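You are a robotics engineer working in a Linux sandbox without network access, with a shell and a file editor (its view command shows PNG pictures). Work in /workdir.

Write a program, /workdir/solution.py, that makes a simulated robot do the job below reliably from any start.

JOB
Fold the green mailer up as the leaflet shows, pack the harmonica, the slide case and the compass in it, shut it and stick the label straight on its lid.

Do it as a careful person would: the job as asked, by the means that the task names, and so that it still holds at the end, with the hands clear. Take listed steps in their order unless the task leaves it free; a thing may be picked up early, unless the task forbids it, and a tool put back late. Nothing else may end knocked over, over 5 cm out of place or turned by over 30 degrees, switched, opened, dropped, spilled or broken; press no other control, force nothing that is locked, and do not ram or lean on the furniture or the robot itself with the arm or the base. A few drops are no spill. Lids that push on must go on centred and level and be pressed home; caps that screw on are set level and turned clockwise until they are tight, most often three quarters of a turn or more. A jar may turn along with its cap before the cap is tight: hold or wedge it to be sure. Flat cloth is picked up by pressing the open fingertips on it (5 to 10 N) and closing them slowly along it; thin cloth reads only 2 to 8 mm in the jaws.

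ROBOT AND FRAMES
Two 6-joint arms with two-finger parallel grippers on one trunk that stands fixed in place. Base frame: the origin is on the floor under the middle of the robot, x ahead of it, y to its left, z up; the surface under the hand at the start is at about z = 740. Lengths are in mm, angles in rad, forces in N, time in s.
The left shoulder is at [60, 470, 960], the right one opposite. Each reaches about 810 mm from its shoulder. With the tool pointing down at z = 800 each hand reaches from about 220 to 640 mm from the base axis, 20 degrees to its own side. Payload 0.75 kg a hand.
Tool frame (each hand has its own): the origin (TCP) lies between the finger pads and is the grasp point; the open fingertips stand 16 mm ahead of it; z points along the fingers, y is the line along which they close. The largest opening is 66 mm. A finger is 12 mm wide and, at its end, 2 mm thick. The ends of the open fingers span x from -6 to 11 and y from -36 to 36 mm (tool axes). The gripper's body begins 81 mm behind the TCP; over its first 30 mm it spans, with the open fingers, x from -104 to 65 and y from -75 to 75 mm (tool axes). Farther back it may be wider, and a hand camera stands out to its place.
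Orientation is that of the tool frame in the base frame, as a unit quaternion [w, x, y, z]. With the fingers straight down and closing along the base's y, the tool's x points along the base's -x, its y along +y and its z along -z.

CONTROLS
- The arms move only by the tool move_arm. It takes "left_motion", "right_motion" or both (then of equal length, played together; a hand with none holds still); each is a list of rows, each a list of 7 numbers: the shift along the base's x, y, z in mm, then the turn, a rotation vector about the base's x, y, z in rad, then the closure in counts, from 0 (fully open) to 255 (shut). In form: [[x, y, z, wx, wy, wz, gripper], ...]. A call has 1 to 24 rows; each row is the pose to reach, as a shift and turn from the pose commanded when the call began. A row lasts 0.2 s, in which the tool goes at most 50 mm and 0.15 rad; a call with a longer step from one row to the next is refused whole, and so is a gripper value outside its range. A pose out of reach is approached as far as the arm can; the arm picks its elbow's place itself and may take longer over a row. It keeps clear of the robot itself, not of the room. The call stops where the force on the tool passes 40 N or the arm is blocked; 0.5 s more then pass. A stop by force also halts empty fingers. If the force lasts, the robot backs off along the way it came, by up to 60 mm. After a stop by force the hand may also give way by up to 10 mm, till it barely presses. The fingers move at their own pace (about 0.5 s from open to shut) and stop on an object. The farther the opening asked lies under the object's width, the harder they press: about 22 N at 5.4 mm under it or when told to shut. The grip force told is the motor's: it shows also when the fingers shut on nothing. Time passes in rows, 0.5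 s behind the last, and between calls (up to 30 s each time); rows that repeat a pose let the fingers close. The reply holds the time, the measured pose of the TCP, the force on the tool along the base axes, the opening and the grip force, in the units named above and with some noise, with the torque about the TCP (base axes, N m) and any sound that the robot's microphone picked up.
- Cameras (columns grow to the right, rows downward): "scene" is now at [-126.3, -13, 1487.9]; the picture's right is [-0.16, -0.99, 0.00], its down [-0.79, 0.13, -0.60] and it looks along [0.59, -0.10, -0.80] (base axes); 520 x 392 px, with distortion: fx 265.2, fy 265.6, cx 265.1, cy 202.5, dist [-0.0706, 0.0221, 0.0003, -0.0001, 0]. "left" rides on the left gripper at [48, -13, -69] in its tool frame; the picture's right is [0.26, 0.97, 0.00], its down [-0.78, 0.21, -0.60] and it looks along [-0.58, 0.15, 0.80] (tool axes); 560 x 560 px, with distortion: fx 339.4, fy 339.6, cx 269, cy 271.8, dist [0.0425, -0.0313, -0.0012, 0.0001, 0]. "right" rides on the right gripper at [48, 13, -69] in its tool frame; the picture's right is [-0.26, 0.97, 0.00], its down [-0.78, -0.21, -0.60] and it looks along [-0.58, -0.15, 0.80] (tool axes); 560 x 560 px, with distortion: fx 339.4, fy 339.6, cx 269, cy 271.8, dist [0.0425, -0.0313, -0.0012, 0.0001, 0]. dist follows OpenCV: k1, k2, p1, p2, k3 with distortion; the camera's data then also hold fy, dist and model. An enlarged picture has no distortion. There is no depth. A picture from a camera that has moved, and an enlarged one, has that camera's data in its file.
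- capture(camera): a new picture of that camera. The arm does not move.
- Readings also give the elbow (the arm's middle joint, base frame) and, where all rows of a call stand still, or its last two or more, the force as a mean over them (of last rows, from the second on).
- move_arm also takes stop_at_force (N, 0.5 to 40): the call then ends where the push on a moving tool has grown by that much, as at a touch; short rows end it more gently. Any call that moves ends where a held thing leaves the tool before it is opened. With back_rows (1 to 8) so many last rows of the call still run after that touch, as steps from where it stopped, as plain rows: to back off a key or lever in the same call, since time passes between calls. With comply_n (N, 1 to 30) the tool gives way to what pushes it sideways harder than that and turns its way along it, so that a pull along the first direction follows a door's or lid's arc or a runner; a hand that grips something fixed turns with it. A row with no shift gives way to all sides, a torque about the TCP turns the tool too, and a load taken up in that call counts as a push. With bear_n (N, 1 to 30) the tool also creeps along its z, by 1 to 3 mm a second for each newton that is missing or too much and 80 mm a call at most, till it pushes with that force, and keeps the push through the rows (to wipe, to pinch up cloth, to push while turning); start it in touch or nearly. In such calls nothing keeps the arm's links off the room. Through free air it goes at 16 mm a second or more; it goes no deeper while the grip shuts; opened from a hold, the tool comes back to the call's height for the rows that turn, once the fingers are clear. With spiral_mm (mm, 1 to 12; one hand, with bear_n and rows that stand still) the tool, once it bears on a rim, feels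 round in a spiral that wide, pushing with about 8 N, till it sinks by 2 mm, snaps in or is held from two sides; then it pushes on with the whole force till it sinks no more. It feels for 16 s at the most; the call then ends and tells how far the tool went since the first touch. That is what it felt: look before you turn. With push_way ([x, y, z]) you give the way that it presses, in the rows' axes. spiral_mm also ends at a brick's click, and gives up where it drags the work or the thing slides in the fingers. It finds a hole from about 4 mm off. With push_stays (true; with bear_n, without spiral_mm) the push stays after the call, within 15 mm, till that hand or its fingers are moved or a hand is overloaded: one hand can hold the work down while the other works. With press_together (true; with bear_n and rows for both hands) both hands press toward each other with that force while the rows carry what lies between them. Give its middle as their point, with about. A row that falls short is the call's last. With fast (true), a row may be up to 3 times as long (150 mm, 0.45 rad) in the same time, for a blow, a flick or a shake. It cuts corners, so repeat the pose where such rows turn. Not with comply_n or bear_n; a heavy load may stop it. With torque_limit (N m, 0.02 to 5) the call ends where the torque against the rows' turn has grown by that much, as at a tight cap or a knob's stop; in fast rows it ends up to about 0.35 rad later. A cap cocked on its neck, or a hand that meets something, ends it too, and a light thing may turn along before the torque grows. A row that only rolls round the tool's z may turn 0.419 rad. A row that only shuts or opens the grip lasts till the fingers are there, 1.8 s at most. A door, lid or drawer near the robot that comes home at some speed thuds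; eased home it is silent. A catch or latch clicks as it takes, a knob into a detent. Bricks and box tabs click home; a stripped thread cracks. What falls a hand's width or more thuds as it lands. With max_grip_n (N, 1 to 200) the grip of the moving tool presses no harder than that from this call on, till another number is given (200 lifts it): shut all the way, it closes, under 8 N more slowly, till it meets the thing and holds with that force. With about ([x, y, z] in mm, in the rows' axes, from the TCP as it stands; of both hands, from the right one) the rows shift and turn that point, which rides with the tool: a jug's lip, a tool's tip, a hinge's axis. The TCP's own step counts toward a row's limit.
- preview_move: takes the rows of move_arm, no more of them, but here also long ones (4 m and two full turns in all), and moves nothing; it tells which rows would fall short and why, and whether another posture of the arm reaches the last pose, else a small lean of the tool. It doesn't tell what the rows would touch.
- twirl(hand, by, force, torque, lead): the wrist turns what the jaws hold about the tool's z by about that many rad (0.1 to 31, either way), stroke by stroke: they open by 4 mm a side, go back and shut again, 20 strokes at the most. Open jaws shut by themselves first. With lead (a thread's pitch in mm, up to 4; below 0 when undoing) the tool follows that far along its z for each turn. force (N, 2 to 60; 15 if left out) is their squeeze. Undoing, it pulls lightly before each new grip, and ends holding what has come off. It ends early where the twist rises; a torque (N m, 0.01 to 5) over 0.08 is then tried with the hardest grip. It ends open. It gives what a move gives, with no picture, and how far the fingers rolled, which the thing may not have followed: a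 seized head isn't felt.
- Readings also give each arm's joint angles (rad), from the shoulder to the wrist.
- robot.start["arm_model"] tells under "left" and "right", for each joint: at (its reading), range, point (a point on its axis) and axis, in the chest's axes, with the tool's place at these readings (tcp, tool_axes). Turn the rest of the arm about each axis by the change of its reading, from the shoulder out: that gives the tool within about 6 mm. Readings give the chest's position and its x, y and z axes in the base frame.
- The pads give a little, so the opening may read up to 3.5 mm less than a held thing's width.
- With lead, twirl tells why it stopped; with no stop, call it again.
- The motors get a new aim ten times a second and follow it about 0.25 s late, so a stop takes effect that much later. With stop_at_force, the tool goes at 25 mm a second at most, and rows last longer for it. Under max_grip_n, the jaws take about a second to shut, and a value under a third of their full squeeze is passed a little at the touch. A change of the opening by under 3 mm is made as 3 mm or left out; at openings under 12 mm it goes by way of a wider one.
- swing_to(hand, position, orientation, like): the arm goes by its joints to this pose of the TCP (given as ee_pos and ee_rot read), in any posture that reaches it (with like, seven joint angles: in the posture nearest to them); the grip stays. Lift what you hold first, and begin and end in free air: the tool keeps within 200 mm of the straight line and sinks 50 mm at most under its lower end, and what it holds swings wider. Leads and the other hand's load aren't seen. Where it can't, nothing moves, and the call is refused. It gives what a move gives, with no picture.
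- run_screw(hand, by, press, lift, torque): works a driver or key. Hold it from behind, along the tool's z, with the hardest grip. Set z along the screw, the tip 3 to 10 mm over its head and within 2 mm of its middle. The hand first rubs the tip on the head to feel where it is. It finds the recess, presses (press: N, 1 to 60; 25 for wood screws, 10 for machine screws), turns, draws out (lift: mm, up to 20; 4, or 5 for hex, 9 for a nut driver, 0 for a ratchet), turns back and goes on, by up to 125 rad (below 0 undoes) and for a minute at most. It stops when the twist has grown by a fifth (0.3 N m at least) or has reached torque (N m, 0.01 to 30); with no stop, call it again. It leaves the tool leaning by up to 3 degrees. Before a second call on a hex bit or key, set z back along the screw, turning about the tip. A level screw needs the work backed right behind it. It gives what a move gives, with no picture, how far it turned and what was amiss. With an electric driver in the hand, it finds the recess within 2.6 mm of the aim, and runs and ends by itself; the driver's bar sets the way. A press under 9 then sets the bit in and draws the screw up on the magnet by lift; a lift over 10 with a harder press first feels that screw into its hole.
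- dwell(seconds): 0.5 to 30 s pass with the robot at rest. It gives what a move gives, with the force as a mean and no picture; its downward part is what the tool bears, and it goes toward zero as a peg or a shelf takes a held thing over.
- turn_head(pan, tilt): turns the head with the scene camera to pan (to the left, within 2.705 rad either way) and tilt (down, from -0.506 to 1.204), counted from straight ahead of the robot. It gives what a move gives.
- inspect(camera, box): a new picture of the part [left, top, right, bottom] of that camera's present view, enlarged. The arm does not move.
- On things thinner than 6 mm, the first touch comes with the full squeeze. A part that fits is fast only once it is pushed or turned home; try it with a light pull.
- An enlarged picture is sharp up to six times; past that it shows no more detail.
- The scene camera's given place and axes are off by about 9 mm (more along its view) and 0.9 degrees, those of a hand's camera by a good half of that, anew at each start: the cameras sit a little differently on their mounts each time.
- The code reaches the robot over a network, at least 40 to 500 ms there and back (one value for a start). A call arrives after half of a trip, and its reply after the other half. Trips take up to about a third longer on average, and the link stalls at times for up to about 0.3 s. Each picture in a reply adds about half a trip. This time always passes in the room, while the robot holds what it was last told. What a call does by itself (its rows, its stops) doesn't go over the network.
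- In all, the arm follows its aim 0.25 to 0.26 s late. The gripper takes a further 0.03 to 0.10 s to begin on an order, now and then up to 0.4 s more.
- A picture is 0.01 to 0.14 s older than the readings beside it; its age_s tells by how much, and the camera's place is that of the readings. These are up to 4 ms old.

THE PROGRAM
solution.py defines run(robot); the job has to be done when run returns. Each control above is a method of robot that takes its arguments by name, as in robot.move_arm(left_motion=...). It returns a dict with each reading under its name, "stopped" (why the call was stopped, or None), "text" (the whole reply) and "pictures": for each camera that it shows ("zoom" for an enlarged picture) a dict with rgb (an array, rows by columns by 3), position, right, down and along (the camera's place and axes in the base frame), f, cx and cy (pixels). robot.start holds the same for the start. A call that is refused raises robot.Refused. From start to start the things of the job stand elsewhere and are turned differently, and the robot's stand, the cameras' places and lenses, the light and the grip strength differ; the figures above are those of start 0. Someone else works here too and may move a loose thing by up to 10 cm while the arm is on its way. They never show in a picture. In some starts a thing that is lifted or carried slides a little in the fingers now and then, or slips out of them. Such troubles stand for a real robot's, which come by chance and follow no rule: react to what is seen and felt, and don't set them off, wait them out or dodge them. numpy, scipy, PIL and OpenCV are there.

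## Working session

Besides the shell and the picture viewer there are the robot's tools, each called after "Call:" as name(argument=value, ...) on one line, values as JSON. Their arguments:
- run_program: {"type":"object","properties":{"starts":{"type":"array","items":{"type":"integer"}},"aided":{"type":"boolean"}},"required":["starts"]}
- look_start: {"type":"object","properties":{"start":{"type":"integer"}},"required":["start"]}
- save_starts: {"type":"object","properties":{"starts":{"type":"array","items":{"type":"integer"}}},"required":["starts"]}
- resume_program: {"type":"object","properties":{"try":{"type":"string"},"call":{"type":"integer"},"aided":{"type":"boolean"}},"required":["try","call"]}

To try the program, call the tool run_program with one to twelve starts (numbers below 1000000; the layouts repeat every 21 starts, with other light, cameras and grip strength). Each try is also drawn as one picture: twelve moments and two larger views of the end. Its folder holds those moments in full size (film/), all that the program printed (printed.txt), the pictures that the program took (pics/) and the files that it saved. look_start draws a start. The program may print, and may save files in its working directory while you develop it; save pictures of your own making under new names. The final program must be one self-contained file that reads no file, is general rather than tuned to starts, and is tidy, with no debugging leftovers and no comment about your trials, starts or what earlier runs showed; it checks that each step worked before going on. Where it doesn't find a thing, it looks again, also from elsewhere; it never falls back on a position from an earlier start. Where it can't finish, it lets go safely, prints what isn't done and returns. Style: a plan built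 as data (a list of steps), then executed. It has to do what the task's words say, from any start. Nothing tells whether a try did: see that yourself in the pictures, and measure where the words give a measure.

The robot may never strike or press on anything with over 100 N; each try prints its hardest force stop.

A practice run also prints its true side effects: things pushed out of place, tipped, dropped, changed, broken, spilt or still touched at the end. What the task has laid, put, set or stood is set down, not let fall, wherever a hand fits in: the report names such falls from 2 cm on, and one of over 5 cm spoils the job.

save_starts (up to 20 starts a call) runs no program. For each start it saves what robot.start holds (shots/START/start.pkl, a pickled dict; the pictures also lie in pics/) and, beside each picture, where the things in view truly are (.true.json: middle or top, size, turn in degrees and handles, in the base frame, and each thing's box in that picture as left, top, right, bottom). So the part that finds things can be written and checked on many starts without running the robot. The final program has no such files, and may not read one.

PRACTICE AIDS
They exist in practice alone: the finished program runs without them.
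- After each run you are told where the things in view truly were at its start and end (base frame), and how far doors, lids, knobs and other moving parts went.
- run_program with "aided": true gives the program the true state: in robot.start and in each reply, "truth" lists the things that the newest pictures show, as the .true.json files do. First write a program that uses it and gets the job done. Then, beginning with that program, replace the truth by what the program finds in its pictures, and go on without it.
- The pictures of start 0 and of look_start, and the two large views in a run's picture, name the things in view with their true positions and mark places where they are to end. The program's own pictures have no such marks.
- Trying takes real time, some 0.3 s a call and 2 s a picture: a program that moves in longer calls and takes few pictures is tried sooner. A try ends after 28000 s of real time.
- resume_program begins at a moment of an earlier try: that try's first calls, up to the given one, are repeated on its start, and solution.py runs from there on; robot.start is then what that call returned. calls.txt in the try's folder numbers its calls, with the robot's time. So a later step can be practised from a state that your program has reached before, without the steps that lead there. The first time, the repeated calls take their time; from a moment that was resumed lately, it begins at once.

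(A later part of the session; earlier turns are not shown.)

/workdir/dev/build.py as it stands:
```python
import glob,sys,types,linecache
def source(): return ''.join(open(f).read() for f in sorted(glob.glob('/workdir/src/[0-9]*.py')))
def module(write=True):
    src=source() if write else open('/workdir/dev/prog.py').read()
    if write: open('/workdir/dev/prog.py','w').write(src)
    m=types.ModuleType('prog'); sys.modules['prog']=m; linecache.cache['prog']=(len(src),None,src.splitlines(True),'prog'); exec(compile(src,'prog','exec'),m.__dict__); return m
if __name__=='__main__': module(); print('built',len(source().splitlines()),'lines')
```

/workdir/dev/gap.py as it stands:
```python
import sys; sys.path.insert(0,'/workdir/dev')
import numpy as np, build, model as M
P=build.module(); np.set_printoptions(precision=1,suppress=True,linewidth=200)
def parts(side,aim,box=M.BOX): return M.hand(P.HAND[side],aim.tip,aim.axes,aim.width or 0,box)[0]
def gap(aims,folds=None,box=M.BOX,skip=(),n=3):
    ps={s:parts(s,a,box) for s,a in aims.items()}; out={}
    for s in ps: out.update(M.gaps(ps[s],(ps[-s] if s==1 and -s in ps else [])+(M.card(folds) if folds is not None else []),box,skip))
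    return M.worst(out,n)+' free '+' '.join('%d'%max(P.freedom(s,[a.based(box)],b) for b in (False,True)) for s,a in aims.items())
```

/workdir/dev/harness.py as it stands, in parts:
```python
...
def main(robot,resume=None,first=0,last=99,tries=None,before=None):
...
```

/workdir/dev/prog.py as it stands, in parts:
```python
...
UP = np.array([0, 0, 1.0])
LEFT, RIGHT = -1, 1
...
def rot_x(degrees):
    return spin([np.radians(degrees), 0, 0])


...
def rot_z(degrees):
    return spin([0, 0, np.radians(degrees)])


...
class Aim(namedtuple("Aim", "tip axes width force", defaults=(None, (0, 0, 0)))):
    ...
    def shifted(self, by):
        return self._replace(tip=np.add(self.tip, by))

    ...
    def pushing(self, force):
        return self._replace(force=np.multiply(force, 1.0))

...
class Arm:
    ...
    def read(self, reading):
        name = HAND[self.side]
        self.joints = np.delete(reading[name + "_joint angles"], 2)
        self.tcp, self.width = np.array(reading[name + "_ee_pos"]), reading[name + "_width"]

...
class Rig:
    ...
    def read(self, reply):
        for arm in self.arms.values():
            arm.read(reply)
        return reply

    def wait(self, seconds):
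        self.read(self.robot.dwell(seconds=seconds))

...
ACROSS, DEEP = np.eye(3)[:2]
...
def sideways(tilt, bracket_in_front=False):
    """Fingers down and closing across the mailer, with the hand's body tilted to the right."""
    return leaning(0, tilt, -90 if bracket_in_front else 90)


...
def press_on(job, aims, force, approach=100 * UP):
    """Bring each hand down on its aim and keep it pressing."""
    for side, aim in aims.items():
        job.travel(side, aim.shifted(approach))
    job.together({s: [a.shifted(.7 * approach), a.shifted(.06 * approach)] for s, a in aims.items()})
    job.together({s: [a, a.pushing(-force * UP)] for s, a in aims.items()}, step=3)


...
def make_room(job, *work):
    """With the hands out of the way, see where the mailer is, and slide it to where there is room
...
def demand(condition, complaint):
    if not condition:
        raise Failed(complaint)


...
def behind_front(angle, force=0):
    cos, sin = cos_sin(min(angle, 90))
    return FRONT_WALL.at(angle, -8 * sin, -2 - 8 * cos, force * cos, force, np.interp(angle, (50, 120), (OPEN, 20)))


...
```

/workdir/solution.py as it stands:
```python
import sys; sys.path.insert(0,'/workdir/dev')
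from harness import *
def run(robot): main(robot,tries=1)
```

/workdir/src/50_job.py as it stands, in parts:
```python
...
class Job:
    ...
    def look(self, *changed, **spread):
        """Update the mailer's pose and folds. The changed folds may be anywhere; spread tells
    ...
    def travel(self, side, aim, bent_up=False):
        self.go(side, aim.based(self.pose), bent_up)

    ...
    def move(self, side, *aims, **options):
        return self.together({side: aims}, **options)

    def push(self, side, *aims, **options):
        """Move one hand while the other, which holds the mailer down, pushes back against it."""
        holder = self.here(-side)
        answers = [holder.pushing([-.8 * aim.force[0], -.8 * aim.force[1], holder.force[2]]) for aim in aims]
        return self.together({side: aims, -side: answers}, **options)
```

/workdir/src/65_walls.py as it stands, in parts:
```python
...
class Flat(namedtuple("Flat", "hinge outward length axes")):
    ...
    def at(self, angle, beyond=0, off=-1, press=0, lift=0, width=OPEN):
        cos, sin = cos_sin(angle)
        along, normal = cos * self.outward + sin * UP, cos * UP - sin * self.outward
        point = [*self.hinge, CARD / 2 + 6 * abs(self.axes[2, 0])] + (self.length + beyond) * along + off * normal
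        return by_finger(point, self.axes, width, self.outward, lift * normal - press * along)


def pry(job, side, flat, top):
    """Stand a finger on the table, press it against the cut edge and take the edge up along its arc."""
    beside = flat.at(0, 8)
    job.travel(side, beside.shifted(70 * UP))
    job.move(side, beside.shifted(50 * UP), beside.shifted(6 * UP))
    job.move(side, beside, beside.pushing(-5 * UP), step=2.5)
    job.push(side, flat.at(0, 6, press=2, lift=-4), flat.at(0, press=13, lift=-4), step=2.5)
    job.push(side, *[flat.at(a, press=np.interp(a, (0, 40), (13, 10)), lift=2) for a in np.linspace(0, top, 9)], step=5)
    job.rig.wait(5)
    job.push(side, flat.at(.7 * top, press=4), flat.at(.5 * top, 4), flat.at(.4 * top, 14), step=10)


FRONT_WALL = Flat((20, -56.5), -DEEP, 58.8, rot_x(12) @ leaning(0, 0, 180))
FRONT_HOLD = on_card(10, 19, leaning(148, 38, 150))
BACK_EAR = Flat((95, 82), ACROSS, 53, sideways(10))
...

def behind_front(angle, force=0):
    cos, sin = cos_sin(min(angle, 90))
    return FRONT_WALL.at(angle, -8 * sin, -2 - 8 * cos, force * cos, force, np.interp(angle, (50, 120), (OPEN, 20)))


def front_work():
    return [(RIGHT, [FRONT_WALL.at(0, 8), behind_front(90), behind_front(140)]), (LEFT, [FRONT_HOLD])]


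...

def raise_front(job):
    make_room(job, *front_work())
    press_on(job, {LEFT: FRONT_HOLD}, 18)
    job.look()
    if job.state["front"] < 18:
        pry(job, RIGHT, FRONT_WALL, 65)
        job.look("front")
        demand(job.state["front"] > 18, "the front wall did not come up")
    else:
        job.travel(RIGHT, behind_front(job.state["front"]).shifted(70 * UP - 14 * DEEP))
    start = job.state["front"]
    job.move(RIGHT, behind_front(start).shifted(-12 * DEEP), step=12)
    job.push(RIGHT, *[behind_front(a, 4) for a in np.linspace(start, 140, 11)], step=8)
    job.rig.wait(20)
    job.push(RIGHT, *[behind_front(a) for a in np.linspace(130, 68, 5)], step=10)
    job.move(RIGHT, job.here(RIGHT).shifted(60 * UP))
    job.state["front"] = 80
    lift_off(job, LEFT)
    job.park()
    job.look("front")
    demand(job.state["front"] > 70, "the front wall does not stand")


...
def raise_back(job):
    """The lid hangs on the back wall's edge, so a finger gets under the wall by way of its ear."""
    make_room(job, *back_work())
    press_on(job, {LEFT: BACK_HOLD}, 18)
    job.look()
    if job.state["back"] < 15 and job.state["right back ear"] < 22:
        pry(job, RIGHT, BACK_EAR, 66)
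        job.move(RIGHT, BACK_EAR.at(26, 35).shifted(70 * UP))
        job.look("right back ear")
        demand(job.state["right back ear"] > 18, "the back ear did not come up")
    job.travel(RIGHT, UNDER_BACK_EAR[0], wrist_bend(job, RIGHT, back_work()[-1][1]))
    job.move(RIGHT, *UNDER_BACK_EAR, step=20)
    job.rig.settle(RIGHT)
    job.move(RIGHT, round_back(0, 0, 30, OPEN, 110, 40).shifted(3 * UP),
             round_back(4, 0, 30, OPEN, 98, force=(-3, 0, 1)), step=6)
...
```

Call:
run_program(starts=[11,0,13,6], aided=true)

```text
start 11: the program ran to its end; ended at 155 s after 103 calls; force stops 0; side effects: none; picture: runs/074_start11/film.png
truly, at the start (base frame, mm): green mailer middle [356.0, -4.0, 741.0], turned -90.0 degrees; harmonica middle [379.0, -297.0, 757.0], turned 5.0 degrees; green mailer inside top [360.0, -4.0, 743.0], turned -90.0 degrees; slide case middle [365.0, -468.0, 756.0], turned 6.0 degrees; compass middle [402.0, -382.0, 756.0], turned -18.0 degrees; label middle [367.0, 372.0, 815.0], turned -97.0 degrees; green mailer front wall middle [271.0, -4.0, 741.0], turned to 0.0 degrees (shut 90.0, open 0.0); green mailer left front ear middle [272.0, 116.0, 741.0], turned to -0.0 degrees (shut 90.0, open 0.0); green mailer left outer wall middle [357.0, 123.0, 741.0], turned to -0.0 degrees (shut 90.0, open 0.0); green mailer right front ear middle [271.0, -123.0, 741.0], turned to -0.0 degrees (shut 90.0, open 0.0); green mailer back wall middle [442.0, -5.0, 741.0], turned to -0.0 degrees (shut 90.0, open 0.0); green mailer right outer wall middle [355.0, -132.0, 741.0], turned to -0.0 degrees (shut 90.0, open 0.0); green mailer left wall top middle [357.0, 156.0, 741.0], turned to 0.0 degrees (shut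 90.0, open 0.0); green mailer left back ear middle [441.0, 115.0, 741.0], turned to 0.0 degrees (shut 90.0, open 0.0); green mailer right wall top middle [355.0, -164.0, 741.0], turned to 0.0 degrees (shut 90.0, open 0.0); green mailer left inner wall middle [357.0, 187.0, 741.0], turned to 0.0 degrees (shut 90.0, open 0.0)
truly, at the end (base frame, mm): green mailer middle [406.0, 57.0, 741.0], turned -88.0 degrees; harmonica middle [379.0, -297.0, 757.0], turned 5.0 degrees; green mailer inside top [410.0, 57.0, 743.0], turned -88.0 degrees; slide case middle [365.0, -468.0, 756.0], turned 6.0 degrees; compass middle [402.0, -382.0, 756.0], turned -18.0 degrees; label middle [367.0, 372.0, 815.0], turned -97.0 degrees; label feeder middle [412.0, 366.0, 777.0], turned -97.0 degrees; keepsake board middle [382.0, -382.0, 744.0], turned 2.0 degrees; green mailer left inner wall middle [399.0, 249.0, 742.0], turned to 0.0 degrees (shut 90.0, open 0.0); green mailer left wall top middle [400.0, 217.0, 742.0], turned to 0.0 degrees (shut 90.0, open 0.0); green mailer left front ear middle [318.0, 174.0, 742.0], turned to 0.0 degrees (shut 90.0, open 0.0); green mailer left outer wall middle [402.0, 185.0, 742.0], turned to 0.0 degrees (shut 90.0, open 0.0); green mailer right inner wall middle [412.0, -134.0, 742.0], turned to -0.0 degrees (shut 90.0, open 0.0); green mailer left back ear middle [486.0, 180.0, 742.0], turned to 0.1 degrees (shut 90.0, open 0.0); green mailer right wall top middle [411.0, -102.0, 742.0], turned to -0.0 degrees (shut 90.0, open 0.0)
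truly, parts that move: green mailer front wall turns from 90 (shut) to 0 (open) degrees: 0 at the start, 0 to 0.1 on the way, 0.1 at the end; green mailer left front ear turns from 90 (shut) to 0 (open) degrees: -0 at the start, -0 to -0 on the way, 0 at the end; green mailer left outer wall turns from 90 (shut) to 0 (open) degrees: -0 at the start, -0 to 0.1 on the way, 0 at the end; green mailer right front ear turns from 90 (shut) to 0 (open) degrees: -0 at the start, -0 to 0.1 on the way, 0.1 at the end; green mailer back wall turns from 90 (shut) to 0 (open) degrees: -0 at the start, -0 to -0 on the way, 0 at the end; green mailer right outer wall turns from 90 (shut) to 0 (open) degrees: -0 at the start, -0 to -0 on the way, 0 at the end; green mailer left wall top turns from 90 (shut) to 0 (open) degrees: 0 at the start, 0 to 0 on the way, 0 at the end; green mailer left back ear turns from 90 (shut) to 0 (open) degrees: 0 at the start, 0 to 0.1 on the way, 0.1 at the end
Trouble while trying to raise the front wall: the front wall did not come up
FAILED 2 raise the front wall @78 399,57,-88.1 d[-0.  -0.  -0.1] lr=0/0+-1

start 0: the program ran to its end; ended at 183 s after 124 calls; force stops 0; side effects: none; picture: runs/074_start0/film.png
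truly, at the start (base frame, mm): green mailer middle [363.0, -69.0, 741.0], turned -113.0 degrees; harmonica middle [482.0, -531.0, 757.0], turned -179.0 degrees; green mailer inside top [367.0, -71.0, 743.0], turned -113.0 degrees; slide case middle [508.0, -362.0, 756.0], turned -178.0 degrees; compass middle [465.0, -445.0, 756.0], turned 158.0 degrees; label middle [400.0, 259.0, 815.0], turned -92.0 degrees; green mailer front wall middle [285.0, -36.0, 741.0], turned to 0.0 degrees (shut 90.0, open 0.0); green mailer left front ear middle [333.0, 74.0, 741.0], turned to -0.0 degrees (shut 90.0, open 0.0); green mailer left outer wall middle [413.0, 48.0, 741.0], turned to -0.0 degrees (shut 90.0, open 0.0); green mailer right front ear middle [239.0, -147.0, 741.0], turned to -0.0 degrees (shut 90.0, open 0.0); green mailer left wall top middle [426.0, 78.0, 741.0], turned to 0.0 degrees (shut 90.0, open 0.0); green mailer right outer wall middle [314.0, -187.0, 741.0], turned to -0.0 degrees (shut 90.0, open 0.0); green mailer back wall middle [442.0, -103.0, 741.0], turned to -0.0 degrees (shut 90.0, open 0.0); green mailer left inner wall middle [438.0, 107.0, 741.0], turned to 0.0 degrees (shut 90.0, open 0.0); green mailer left back ear middle [488.0, 8.0, 741.0], turned to 0.0 degrees (shut 90.0, open 0.0); green mailer right wall top middle [301.0, -216.0, 741.0], turned to 0.0 degrees (shut 90.0, open 0.0)
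truly, at the end (base frame, mm): green mailer middle [382.0, -30.0, 742.0], turned -91.0 degrees; harmonica middle [482.0, -531.0, 757.0], turned -179.0 degrees; green mailer inside top [386.0, -30.0, 743.0], turned -91.0 degrees; slide case middle [508.0, -362.0, 756.0], turned -178.0 degrees; compass middle [465.0, -445.0, 756.0], turned 158.0 degrees; label middle [400.0, 259.0, 815.0], turned -92.0 degrees; label feeder middle [445.0, 258.0, 777.0], turned -92.0 degrees; keepsake board middle [485.0, -446.0, 744.0], turned 178.0 degrees; green mailer right inner wall middle [379.0, -222.0, 742.0], turned to -0.0 degrees (shut 90.0, open 0.0); green mailer right wall top middle [380.0, -190.0, 742.0], turned to -0.0 degrees (shut 90.0, open 0.0); green mailer right front ear middle [296.0, -149.0, 744.0], turned to 0.0 degrees (shut 90.0, open 0.0); green mailer left inner wall middle [384.0, 161.0, 742.0], turned to -0.0 degrees (shut 90.0, open 0.0); green mailer right outer wall middle [380.0, -158.0, 742.0], turned to 0.1 degrees (shut 90.0, open 0.0); green mailer left wall top middle [384.0, 129.0, 742.0], turned to -0.0 degrees (shut 90.0, open 0.0); green mailer left front ear middle [299.0, 90.0, 744.0], turned to 0.0 degrees (shut 90.0, open 0.0); green mailer right back ear middle [464.0, -151.0, 742.0], turned to 0.1 degrees (shut 90.0, open 0.0)
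truly, parts that move: green mailer front wall turns from 90 (shut) to 0 (open) degrees: 0 at the start, 0 to 5.2 on the way, 5.2 at the end; green mailer left front ear turns from 90 (shut) to 0 (open) degrees: -0 at the start, -0 to -0 on the way, 0 at the end; green mailer left outer wall turns from 90 (shut) to 0 (open) degrees: -0 at the start, -0 to 0.2 on the way, 0.1 at the end; green mailer right front ear turns from 90 (shut) to 0 (open) degrees: -0 at the start, -0 to -0 on the way, 0 at the end; green mailer left wall top turns from 90 (shut) to 0 (open) degrees: 0 at the start, 0 to 0 on the way, -0 at the end; green mailer right outer wall turns from 90 (shut) to 0 (open) degrees: -0 at the start, -0 to 0.1 on the way, 0.1 at the end; green mailer back wall turns from 90 (shut) to 0 (open) degrees: -0 at the start, -0 to -0 on the way, -0 at the end; green mailer left inner wall turns from 90 (shut) to 0 (open) degrees: 0 at the start, 0 to 0 on the way, -0 at the end
Trouble while trying to raise the front wall: the front wall did not come up
FAILED 2 raise the front wall @96 379,-26,-90.9 d[-0.7  0.1  0.2] F=6/5 lr=0/0+-1

start 13: the program ran to its end; ended at 161 s after 125 calls; force stops 0; side effects: none; picture: runs/074_start13/film.png
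truly, at the start (base frame, mm): green mailer middle [364.0, -22.0, 741.0], turned -79.0 degrees; harmonica middle [419.0, -392.0, 757.0], turned -82.0 degrees; green mailer inside top [368.0, -21.0, 743.0], turned -79.0 degrees; slide case middle [248.0, -388.0, 756.0], turned -81.0 degrees; compass middle [336.0, -420.0, 756.0], turned -105.0 degrees; label middle [370.0, 364.0, 815.0], turned -105.0 degrees; keepsake board middle [334.0, -400.0, 744.0], turned -85.0 degrees; green mailer right inner wall middle [402.0, -210.0, 741.0], turned to 0.0 degrees (shut 90.0, open 0.0); green mailer front wall middle [281.0, -39.0, 741.0], turned to 0.0 degrees (shut 90.0, open 0.0); green mailer left front ear middle [258.0, 79.0, 741.0], turned to -0.0 degrees (shut 90.0, open 0.0); green mailer left outer wall middle [339.0, 103.0, 741.0], turned to -0.0 degrees (shut 90.0, open 0.0); green mailer right wall top middle [396.0, -179.0, 741.0], turned to 0.0 degrees (shut 90.0, open 0.0); green mailer left wall top middle [332.0, 135.0, 741.0], turned to 0.0 degrees (shut 90.0, open 0.0); green mailer left inner wall middle [326.0, 166.0, 741.0], turned to 0.0 degrees (shut 90.0, open 0.0); green mailer back wall middle [448.0, -5.0, 741.0], turned to -0.0 degrees (shut 90.0, open 0.0); green mailer left back ear middle [423.0, 112.0, 741.0], turned to 0.0 degrees (shut 90.0, open 0.0)
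truly, at the end (base frame, mm): green mailer middle [399.0, 38.0, 741.0], turned -88.0 degrees; harmonica middle [419.0, -392.0, 757.0], turned -82.0 degrees; green mailer inside top [403.0, 38.0, 743.0], turned -88.0 degrees; slide case middle [248.0, -388.0, 756.0], turned -81.0 degrees; compass middle [336.0, -420.0, 756.0], turned -105.0 degrees; label middle [370.0, 364.0, 815.0], turned -105.0 degrees; keepsake board middle [334.0, -400.0, 744.0], turned -85.0 degrees; label feeder middle [413.0, 352.0, 777.0], turned -105.0 degrees; green mailer left inner wall middle [392.0, 230.0, 742.0], turned to 0.0 degrees (shut 90.0, open 0.0); green mailer left wall top middle [393.0, 198.0, 742.0], turned to 0.0 degrees (shut 90.0, open 0.0); green mailer left front ear middle [310.0, 155.0, 742.0], turned to 0.0 degrees (shut 90.0, open 0.0); green mailer left outer wall middle [394.0, 166.0, 742.0], turned to 0.0 degrees (shut 90.0, open 0.0); green mailer right inner wall middle [407.0, -153.0, 742.0], turned to -0.0 degrees (shut 90.0, open 0.0); green mailer right wall top middle [405.0, -122.0, 742.0], turned to -0.0 degrees (shut 90.0, open 0.0); green mailer left back ear middle [479.0, 161.0, 742.0], turned to 0.2 degrees (shut 90.0, open 0.0); green mailer right front ear middle [320.0, -85.0, 742.0], turned to 0.0 degrees (shut 90.0, open 0.0)
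truly, parts that move: green mailer right inner wall turns from 90 (shut) to 0 (open) degrees: 0 at the start, 0 to 0 on the way, -0 at the end; green mailer front wall turns from 90 (shut) to 0 (open) degrees: 0 at the start, 0 to 0 on the way, 0 at the end; green mailer left front ear turns from 90 (shut) to 0 (open) degrees: -0 at the start, -0 to -0 on the way, 0 at the end; green mailer left outer wall turns from 90 (shut) to 0 (open) degrees: -0 at the start, -0 to 0.1 on the way, 0 at the end; green mailer right wall top turns from 90 (shut) to 0 (open) degrees: 0 at the start, 0 to 0 on the way, -0 at the end; green mailer left wall top turns from 90 (shut) to 0 (open) degrees: 0 at the start, 0 to 0 on the way, 0 at the end; green mailer left inner wall turns from 90 (shut) to 0 (open) degrees: 0 at the start, 0 to 0 on the way, 0 at the end; green mailer back wall turns from 90 (shut) to 0 (open) degrees: -0 at the start, -0 to -0 on the way, 0 at the end
Trouble while trying to raise the front wall: the front wall did not come up
FAILED 2 raise the front wall @100 398,38,-88.1 d[-0.1  0.3  0. ] lr=0/0+-1

start 6: the program ran to its end; ended at 141 s after 109 calls; force stops 0; side effects: none; picture: runs/074_start6/film.png
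truly, at the start (base frame, mm): green mailer middle [281.0, 69.0, 741.0], turned -80.0 degrees; harmonica middle [502.0, -326.0, 757.0], turned -57.0 degrees; green mailer inside top [285.0, 70.0, 743.0], turned -80.0 degrees; slide case middle [346.0, -395.0, 756.0], turned -56.0 degrees; compass middle [439.0, -386.0, 756.0], turned -80.0 degrees; label middle [358.0, 344.0, 815.0], turned -56.0 degrees; green mailer back wall middle [365.0, 85.0, 741.0], turned to -0.0 degrees (shut 90.0, open 0.0); keepsake board middle [429.0, -369.0, 744.0], turned -60.0 degrees; green mailer right back ear middle [385.0, -34.0, 741.0], turned to 0.0 degrees (shut 90.0, open 0.0); green mailer lid middle [448.0, 100.0, 741.0], turned to -0.0 degrees (shut 90.0, open 0.0); green mailer right outer wall middle [304.0, -56.0, 741.0], turned to -0.0 degrees (shut 90.0, open 0.0); green mailer left back ear middle [342.0, 202.0, 741.0], turned to 0.0 degrees (shut 90.0, open 0.0); green mailer front wall middle [197.0, 54.0, 741.0], turned to 0.0 degrees (shut 90.0, open 0.0); green mailer right lid wing middle [468.0, -7.0, 741.0], turned to 0.0 degrees (shut 90.0, open 0.0); green mailer right wall top middle [310.0, -88.0, 741.0], turned to 0.0 degrees (shut 90.0, open 0.0); green mailer left outer wall middle [258.0, 195.0, 741.0], turned to -0.0 degrees (shut 90.0, open 0.0)
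truly, at the end (base frame, mm): green mailer middle [408.0, 36.0, 742.0], turned -86.0 degrees; harmonica middle [502.0, -326.0, 757.0], turned -57.0 degrees; green mailer inside top [412.0, 36.0, 743.0], turned -86.0 degrees; slide case middle [346.0, -395.0, 756.0], turned -56.0 degrees; compass middle [439.0, -386.0, 756.0], turned -80.0 degrees; label middle [358.0, 344.0, 815.0], turned -56.0 degrees; label feeder middle [395.0, 369.0, 777.0], turned -56.0 degrees; keepsake board middle [429.0, -369.0, 744.0], turned -60.0 degrees; green mailer left inner wall middle [396.0, 227.0, 742.0], turned to 0.0 degrees (shut 90.0, open 0.0); green mailer left wall top middle [398.0, 196.0, 742.0], turned to 0.0 degrees (shut 90.0, open 0.0); green mailer left front ear middle [317.0, 150.0, 742.0], turned to 0.0 degrees (shut 90.0, open 0.0); green mailer left outer wall middle [400.0, 163.0, 742.0], turned to 0.0 degrees (shut 90.0, open 0.0); green mailer right inner wall middle [420.0, -155.0, 742.0], turned to -0.0 degrees (shut 90.0, open 0.0); green mailer right wall top middle [418.0, -123.0, 742.0], turned to -0.0 degrees (shut 90.0, open 0.0); green mailer right front ear middle [332.0, -89.0, 742.0], turned to 0.0 degrees (shut 90.0, open 0.0); green mailer left back ear middle [485.0, 161.0, 742.0], turned to 0.1 degrees (shut 90.0, open 0.0)
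truly, parts that move: green mailer back wall turns from 90 (shut) to 0 (open) degrees: -0 at the start, -0 to -0 on the way, -0 at the end; green mailer right back ear turns from 90 (shut) to 0 (open) degrees: 0 at the start, 0 to 0.1 on the way, 0.1 at the end; green mailer lid turns from 90 (shut) to 0 (open) degrees: -0 at the start, -0 to -0 on the way, 0 at the end; green mailer right outer wall turns from 90 (shut) to 0 (open) degrees: -0 at the start, -0 to 0.1 on the way, 0.1 at the end; green mailer left back ear turns from 90 (shut) to 0 (open) degrees: 0 at the start, 0 to 0.1 on the way, 0.1 at the end; green mailer front wall turns from 90 (shut) to 0 (open) degrees: 0 at the start, 0 to 0.2 on the way, 0.2 at the end; green mailer right lid wing turns from 90 (shut) to 0 (open) degrees: 0 at the start, 0 to 0.1 on the way, 0.1 at the end; green mailer right wall top turns from 90 (shut) to 0 (open) degrees: 0 at the start, 0 to 0 on the way, -0 at the end
Trouble while trying to raise the front wall: the front wall did not come up
FAILED 2 raise the front wall @84 409,30,-87.2 d[ 0.5 -1.4  0.4] lr=0/0+-1
```

```bash
cd /workdir && for s in 11 0 13 6; do grep -E "pry|raise_front.*press_on" runs/074_start$s/trace.txt | sed 's/raise_front:[0-9]*>//' | cut -c1-170; echo; done
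```

```text
82 111 press_on:1129  |l [10 17 14] e[ 0.4 -1.7  0.9] f[-5 -5  2] w0/19 
83 113 press_on:1130  |l [11 18  6] e[ 1.1 -1.1 -0.8] f[ 8  8 20] w0/19 
88 120 pry:1243  |r [ 22 -93  13] e[ 2.1 -2.4 -0.1] f[-2  0  2] w66/0 
89 122 pry:1244  |r [ 24 -94   8] e[ 3.5 -3.   0.3] f[13 -5 16] w66/0 
90 124 pry:1245  |l [10 16  6] e[-0.1 -2.9 -0.9] f[ 6 23 23] w0/19 |r [ 23 -81   8] e[3.4 1.6 0.4] f[ 13 -25   9] w66/1 
91 128 pry:1246  |l [10 14  6] e[-0.3 -5.2 -0.8] f[-3  1 11] w0/19 |r [ 34 -35  48] e[ 13.8  15.3 -13. ] f[ 7 -4  1] w66/0 
92 134 pry:1247>wait:371  |l [10 14  6] e[-0.3 -5.2 -0.7] f[-2  0 10] w0/19 |r [ 33 -34  48] e[ 13.4  15.8 -13.5] f[ 4 -2  0] w66/0 
93 137 pry:1248  |l [ 9 15  6] e[-1.4 -4.  -0.7] f[ 0 -5  6] w0/19 |r [ 20 -90  38] e[ 0.   0.2 -0.9] f[-10   5  -2] w66/0 

101 137 press_on:1129  |l [10 17 12] e[-0.1 -1.6 -0.9] f[-5 -6  2] w0/18 
102 140 press_on:1130  |l [12 18  9] e[ 1.9 -0.5  2.8] f[ 7  7 26] w0/18 
108 148 pry:1243  |r [ 22 -93  11] e[ 2.  -2.  -1.8] f[-1  0  2] w66/0 
109 150 pry:1244  |r [ 22 -93   9] e[ 1.9 -2.2  1.7] f[ 2 -1 20] w66/0 
110 152 pry:1245  |l [10 17  9] e[ 1.2 -1.2  2.9] f[ 1 16 25] w0/17 |r [ 22 -81   9] e[2.2 1.9 1.5] f[ 11 -23  11] w66/0 
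111 156 pry:1246  |l [10 16 10] e[ 1.1 -1.4  3.3] f[ 4  9 11] w0/17 |r [ 30 -39  52] e[10.2 11.  -8.9] f[ 8 -4  1] w66/0 
112 162 pry:1247>wait:371  |l [10 16 10] e[ 1.2 -1.5  3.3] f[ 3  8 11] w0/17 |r [ 29 -38  52] e[ 9.4 11.6 -8.6] f[ 3 -1  1] w66/0 
113 164 pry:1248  |l [ 9 16 10] e[ 0.9 -1.3  3.2] f[ 7  4 10] w0/18 |r [ 21 -90  38] e[ 0.9  0.3 -0.8] f[-8  3 -1] w66/0 

104 122 press_on:1129  |l [ 9 19 11] e[-1.1 -0.2 -1.4] f[-5 -5  2] w0/26 
105 124 press_on:1130  |l [10 19  7] e[-0.2  0.5  0.7] f[ 3  1 21] w0/26 
110 130 pry:1243  |r [ 21 -92  12] e[ 0.6 -1.3 -1.8] f[-1  1  2] w66/0 
111 132 pry:1244  |r [ 21 -93   9] e[ 0.9 -1.8  1.3] f[ 6 -2 15] w66/0 
112 133 pry:1245  |l [ 9 18  7] e[-1.1 -0.6  0.5] f[ 2 21 25] w0/26 |r [ 22 -82   9] e[1.6 1.2 1.4] f[ 10 -24  10] w66/0 
113 137 pry:1246  |l [ 9 16  7] e[-0.4 -2.7  0.4] f[ 0  5 10] w0/26 |r [ 33 -36  50] e[ 13.1  13.8 -10.9] f[ 8 -4  1] w66/0 
114 143 pry:1247>wait:371  |l [ 9 16  7] e[-0.4 -2.7  0.4] f[0 4 8] w0/25 |r [ 33 -35  50] e[ 12.6  14.6 -10.9] f[ 6 -4  0] w66/0 
115 145 pry:1248  |l [ 8 17  7] e[-1.5 -1.7  0.5] f[-2 -5  8] w0/26 |r [ 22 -90  37] e[ 1.5 -0.2 -1.8] f[-10   4  -3] w66/0 

88 100 press_on:1129  |l [ 9 20 11] e[-1.   0.5 -1.6] f[-6 -8  3] w0/24 
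89 103 press_on:1130  |l [ 9 20  6] e[-1.2  0.8 -0.3] f[ 6  6 22] w0/23 
94 109 pry:1243  |r [ 22 -92  12] e[ 1.8 -0.9 -1.2] f[0 0 2] w66/0 
95 110 pry:1244  |r [ 22 -92   8] e[ 1.6 -0.8  0.8] f[-1  1 18] w66/0 
96 112 pry:1245  |l [ 8 19  6] e[-2.   0.2 -0.1] f[ 1 19 24] w0/24 |r [ 24 -80   8] e[3.6 2.8 0.9] f[ 10 -23  10] w66/1 
97 117 pry:1246  |l [ 9 17  6] e[-0.9 -1.9 -0.7] f[ 3  9 10] w0/24 |r [ 34 -37  50] e[ 13.7  12.5 -11.5] f[ 9 -6  1] w66/0 
98 122 pry:1247>wait:371  |l [ 9 17  6] e[-0.9 -2.  -0.7] f[ 2  7 11] w0/24 |r [ 34 -37  50] e[ 13.5  13.4 -11.2] f[ 5 -3  1] w66/0 
99 124 pry:1248  |l [ 9 17  6] e[-1.2 -1.9 -0.6] f[3 0 9] w0/24 |r [ 21 -90  38] e[ 1.  -0.1 -0.9] f[-10   5  -2] w66/0 
```

```bash
cd /workdir && ls runs/029_start11 runs/030_start11; cat runs/029_start11/printed.txt | cut -c1-200; cat runs/030_start11/printed.txt | cut -c1-200
```

```text
runs/029_start11:
calls.txt
film
film.png
log.pkl
printed.txt
solution.py

runs/030_start11:
calls.txt
film
film.png
log.pkl
printed.txt
solution.py
111 edge box 431,6,741,-88/0 F=84 lfe=-7 rfe=-7 | r w66/0 e[-1.5 -1.9 -0.5] f[ 16 -10   7]
112 lift box 430,7,741,-87/0 F=84 lfe=-7 rfe=-7 | r w66/0 e[ 0.8 -1.5 -3.2] f[ 13 -11   7]
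114 ear box 430,7,741,-87/0 F=84 lfe=-7 rfe=-7 | r w66/0 e[-0.4  2.3  0.7] f[ 0 -1 -4]
120 under box 430,7,741,-87/0 F=84 lfe=-7 rfe=-7 B=2 | r w66/0 e[-0.8 -3.2 -0.7] f[ 1  7 -6]
121 50 box 429,8,741,-87/0 F=84 lfe=-7? rfe=-7 B=44 | r w46/3 e[ 0.4 -1.6 -4.9] f[ 0  8 -2]
122 96 box 429,8,741,-87/0 F=84 lfe=-7? rfe=-7 B=94 | r w32/4 e[ 1.2 -1.1 -4.4] f[ 3 12 -6]
123 held box 428,8,741,-88/0 F=84 lfe=-7? rfe=-7 B=94 | r w31/3 e[ 1.6 -2.9 -4.1] f[ 3  8 -5]
124 off box 428,8,741,-88/0 F=84 lfe=-7 rfe=-7? B=49 | r w45/0 e[ 0.9 -2.  -1.9] f[-1  7 -5]
Traceback (most recent call last):
  File "solution.py", line 6, in run
    g.F['right']=np.zeros(3); shift(g,'right',Z*60); unhold(g,'left'); sync(g); back(g); sync(g)
                                                                                ~~~~^^^
  File "/workdir/dev/steps.py", line 64, in back
    back2(g)
    ~~~~~^^^
  File "/workdir/dev/steps.py", line 72, in back2
    fly(g,h,*P(40,dx=80)[:2]); mv(g,h,P(40,dx=60),P(40),v=20); say(g,'behind',h)
    ~~~^^^^^^^^^^^^^^^^^^^^^^
  File "/workdir/dev/steps.py", line 8, in fly
    def fly(g,h,p,R,flip=False): return g.swing(h,W(g,*p),BR(g)@R,flip)
                                        ~~~~~~~^^^^^^^^^^^^^^^^^^^^^^^^
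  File "/workdir/dev/core.py", line 67, in swing
    p=np.array(p,float); q=ik(h,p-R@TIP,R)[0][int(flip)]-s.off[h]; d=np.sign(q-s.q(h))
                           ~~~~~~~~~~~~~~~~~~^^^^^^^^^^^
TypeError: 'NoneType' object is not subscriptable
  [130] right hand out of reach, approached as far as the arm can: row 7 (row 7: joint 6 at its end (1 is at the shoulder); short by 8.0 mm and 0.017 rad)
Traceback (most recent call last):
  File "solution.py", line 6, in run
    sync(g); drag(g,(360,0,-np.pi/2)); park(g,'right'); back2(g); sync(g)
             ~~~~^^^^^^^^^^^^^^^^^^^^
  File "/workdir/dev/steps.py", line 85, in drag
    g.go(way,v=8)
    ~~~~^^^^^^^^^
  File "/workdir/dev/core.py", line 120, in go
    return s.follow(P,**kw)
           ~~~~~~~~^^^^^^^^
  File "/workdir/dev/core.py", line 107, in follow
    return s.send(C,**kw)
           ~~~~~~^^^^^^^^
  File "/workdir/dev/core.py", line 92, in send
    if short and 'short by 0.' not in r['text']: raise RuntimeError('short')
                                                 ^^^^^^^^^^^^^^^^^^^^^^^^^^^
RuntimeError: short
```

```bash
cd /workdir && cat runs/028_start11/solution.py runs/029_start11/solution.py | cut -c1-200; cat runs/028_start11/printed.txt | cut -c1-160 | head -20
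```

```text
import sys; sys.path.insert(0,'/workdir/dev')
from steps import *
def run(robot):
    g=Rig(robot); g.restore('/workdir/runs/008_start11/state_cal.pkl')
    try:
        front(g); sync(g); back(g); sync(g)
    finally: g.save()
import sys; sys.path.insert(0,'/workdir/dev')
from steps import *
def run(robot):
    g=Rig(robot); g.resume('021_start11',99)
    try:
        g.F['right']=np.zeros(3); shift(g,'right',Z*60); unhold(g,'left'); sync(g); back(g); sync(g)
    finally: g.save()
45 edge box 354,-3,741,-90/0  | r w66/0 e[0.1 1.2 2.3] f[  6 -19   0]
46 lift box 355,-4,741,-89/0  | r w66/0 e[10.4 21.8 -2.2] f[ 1  0 -4]
48 top box 355,-4,741,-89/0  | r w66/0 e[ 3.7  4.7 -3.5] f[ 5 -4  1]
49 held box 355,-4,741,-89/0  | r w66/0 e[ 3.   6.9 -3.9] f[ 2 -1  1]
51 rel box 355,-4,741,-89/0  | r w66/0 e[-0.2 -0.5 -1.6] f[ 0  0 -4]
62 edge box 354,-2,741,-89/0  | r w66/0 e[-1.7 -1.6 -0.1] f[13 -5  6]
63 lift box 353,-1,741,-89/0 rbe=62 | r w66/0 e[ 2.2 -1.5 -2.9] f[10 -7  6]
65 ear box 353,-1,741,-89/0 rbe=35 | r w66/0 e[-1.2  0.7  0.5] f[ 1 -1 -4]
68 at box 353,-1,741,-89/0 rbe=35 | r w66/0 e[-0.6  0.3 -0.7] f[ 2 -5  3]
69 under box 353,-1,741,-89/0 rbe=50 | r w66/0 e[0.4 2.1 1. ] f[ 5  0 -4]
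71 45 box 353,-1,741,-89/0 B=30 rbe=52 | r w47/4 e[ 6.4  4.4 -5.8] f[ 4 10 -2]
72 85 box 352,1,741,-88/0 B=74 rbe=34 | r w23/2 e[ 8.7  7.1 -3.4] f[12  4 -4]
74 pinch box 352,1,741,-88/0 B=79 rbe=2 | r w3/23 e[ 9.   4.3 -3. ] f[11 -7  5]
76 unhold box 352,2,742,-88/0 B=79 rbe=2 | r w3/22 e[ 8.7  4.3 -3. ] f[ 4  4 15]
78 top box 347,7,743,-86/1 B=135 | r w3/22 e[3.3 2.8 2. ] f[ 3  2 21]
80 held box 346,7,743,-86/1 B=135 | r w3/22 e[3.1 2.4 2.2] f[ 0  5 18]
81 ret box 348,8,746,-85/2 rfe=1 B=82 rbe=4 | r w2/20 e[0.5 0.2 0.9] f[ 0  0 -4]
83 off box 348,9,741,-85/0 rfe=1 B=78 rbe=11 | r w30/0 e[-0.8 -1.2 -1.9] f[-3  5 -4]
```

```bash
cd /workdir && cat > dev/t6.py <<'EOF'
from gap import *
F=P.FRONT_WALL
for y,t,br,yaw in ((15,25,False,0),(15,35,False,0),(25,25,False,0),(25,30,False,0),(15,40,True,0),(20,30,False,20),(20,30,False,40),(20,25,False,60)):
    H=P.Aim(np.array([20,y,5.]),P.rot_z(yaw)@P.rot_x(-t)@P.sideways(0,br),66)
    print(y,t,br,yaw)
    for a,aim in ((0,F.at(0,8)),(90,P.behind_front(90)),(140,P.behind_front(140))):
        print('   ',a,gap({1:aim,-1:H},{'F':a},(380,0,-np.pi/2),skip=('f+/base','f-/base','r:f+/F','r:f-/F')))
EOF
python3 dev/t6.py
```

```text
15 25 False 0
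    0 r:rail/robot=10 l:f-/B=18 l:f+/B=18 free 9 -90
    90 r:f+/l:cam=7 l:f-/B=18 l:f+/B=18 free 16 -90
    140 r:f+/l:cam=-12 r:rail/l:body=8 r:rail/l:cam=14 free 19 -90
15 35 False 0
    0 r:rail/robot=10 l:f+/B=14 l:f-/B=14 free 9 -90
    90 l:f+/B=14 l:f-/B=14 l:d405/L=17 free 16 -90
    140 r:f+/l:cam=2 l:f+/B=14 l:f-/B=14 free 19 -90
25 25 False 0
    0 r:rail/robot=10 l:f+/B=13 l:f-/B=13 free 9 -90
    90 l:f+/B=13 l:f-/B=13 r:f+/l:cam=16 free 16 -90
    140 r:f+/l:cam=-5 l:f+/B=13 l:f-/B=13 free 19 -90
25 30 False 0
    0 r:rail/robot=10 l:f+/B=12 l:f-/B=12 free 9 -90
    90 l:f+/B=12 l:f-/B=12 r:f+/l:cam=25 free 16 -90
    140 r:f+/l:cam=3 l:f+/B=12 l:f-/B=12 free 19 -90
15 40 True 0
    0 r:rail/robot=10 l:f+/B=14 l:f-/B=14 free 9 -90
    90 r:rail/l:d405=-15 r:f+/l:d405=6 l:f+/B=14 free 16 -90
    140 r:rail/l:d405=-14 r:body/l:d405=-9 r:rail/l:brk=0 free 19 -90
20 30 False 20
    0 l:f-/B=8 r:rail/robot=10 l:f+/B=21 free 9 -90
    90 l:f-/B=8 l:f+/B=21 r:f+/l:cam=23 free 16 -90
    140 r:f+/l:cam=1 l:f-/B=8 l:f+/F=13 free 19 -90
20 30 False 40
    0 l:f-/B=5 r:rail/robot=10 l:d405/L=23 free 9 -1
    90 l:f-/B=5 l:d405/L=23 l:d405/lw=24 free 16 -1
    140 l:f+/F=3 r:f+/l:cam=4 l:f-/B=5 free 19 -1
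20 25 False 60
    0 l:f-/B=2 r:rail/robot=10 r:f+/l:f+=19 free 9 10
    90 l:f-/B=2 r:f+/l:f+=14 r:f+/l:body=18 free 16 10
    140 l:f+/F=-5 r:cam/l:rail=0 r:f+/l:cam=1 free 19 10
```

```bash
cd /workdir && python3 - <<'EOF'
p='src/65_walls.py'; s=open(p).read()
a=s.index("def pry("); b=s.index("FRONT_WALL =")
s=s[:a]+'''def pry(job, side, flat, top, press):
    """Stand a finger on the table, press it against the cut edge and take the edge up along its arc."""
    beside = flat.at(0, 8)
    job.travel(side, beside.shifted(70 * UP))
    job.move(side, beside.shifted(50 * UP), beside.shifted(6 * UP))
    job.move(side, beside, beside.pushing(-5 * UP), step=2.5)
    job.push(side, flat.at(0, 6, press=2, lift=-4), flat.at(0, press=press, lift=-4), step=2.5)
    job.push(side, *[flat.at(a, press=press * np.interp(a, (30, 60), (1, .7)), lift=press / 5)
                     for a in np.linspace(0, top, 9)], step=4)
    job.rig.wait(6)
    job.push(side, flat.at(.7 * top, press=4), flat.at(.5 * top, 4), flat.at(.4 * top, 14), step=10)


'''+s[b:]
a=s.index("def raise_front("); b=s.index("    job.rig.wait(20)\n    job.push(RIGHT, *[behind_front(a) for")
s=s[:a]+'''def raise_front(job):
    make_room(job, *front_work())
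    press_on(job, {LEFT: FRONT_HOLD}, 22)
    job.look("front")
    for press in (18, 20, 16):
        if job.state["front"] < 6:
            pry(job, RIGHT, FRONT_WALL, 40, press)
            job.look("front")
    start = job.state["front"]
    demand(start >= 6, "the front wall did not come up")
    job.travel(RIGHT, behind_front(start).shifted(50 * UP - 12 * DEEP))
    job.move(RIGHT, behind_front(start).shifted(-12 * DEEP), step=12)
    job.push(RIGHT, *[behind_front(a, 4) for a in np.linspace(start, 140, 14)], step=6)
'''+s[b:]
s=s.replace("pry(job, RIGHT, BACK_EAR, 66)","pry(job, RIGHT, BACK_EAR, 66, 9)")
a=s.index("def behind_front("); b=s.index("def front_work")
s=s[:a]+'''def behind_front(angle, force=0):
    """The outer finger behind the front wall, with its tip well past the wall's edge."""
    beyond, off, press, width = (np.interp(angle, (0, 12, 30, 60, 90, 120), values) for values in (
        (-1, -2, -5, -7, -8, -8), (-1, -9, -9, -6, -2, -2), (3, 3, 2, .7, 0, 0), (66, 66, 66, 60, 40, 20)))
    return FRONT_WALL.at(angle, beyond, off, force * press, force, width)


'''+s[b:]
open(p,'w').write(s)
p='src/50_job.py'; s=open(p).read()
s=s.replace("[-.8 * aim.force[0], -.8 * aim.force[1], holder.force[2]]","[-.7 * aim.force[0], -.7 * aim.force[1], holder.force[2]]")
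open(p,'w').write(s)
EOF
python3 dev/build.py; grep SNAP runs/074_start{11,0,13,6}/trace.txt | grep "2 raise"
cat > solution.py <<'EOF'
import sys; sys.path.insert(0,'/workdir/dev')
from harness import *
def run(robot): main(robot,tries=1)
EOF
```

```text
built 1438 lines
runs/074_start11/trace.txt:78 SNAP 2 raise the front wall
runs/074_start0/trace.txt:96 SNAP 2 raise the front wall
runs/074_start13/trace.txt:100 SNAP 2 raise the front wall
runs/074_start6/trace.txt:84 SNAP 2 raise the front wall
```

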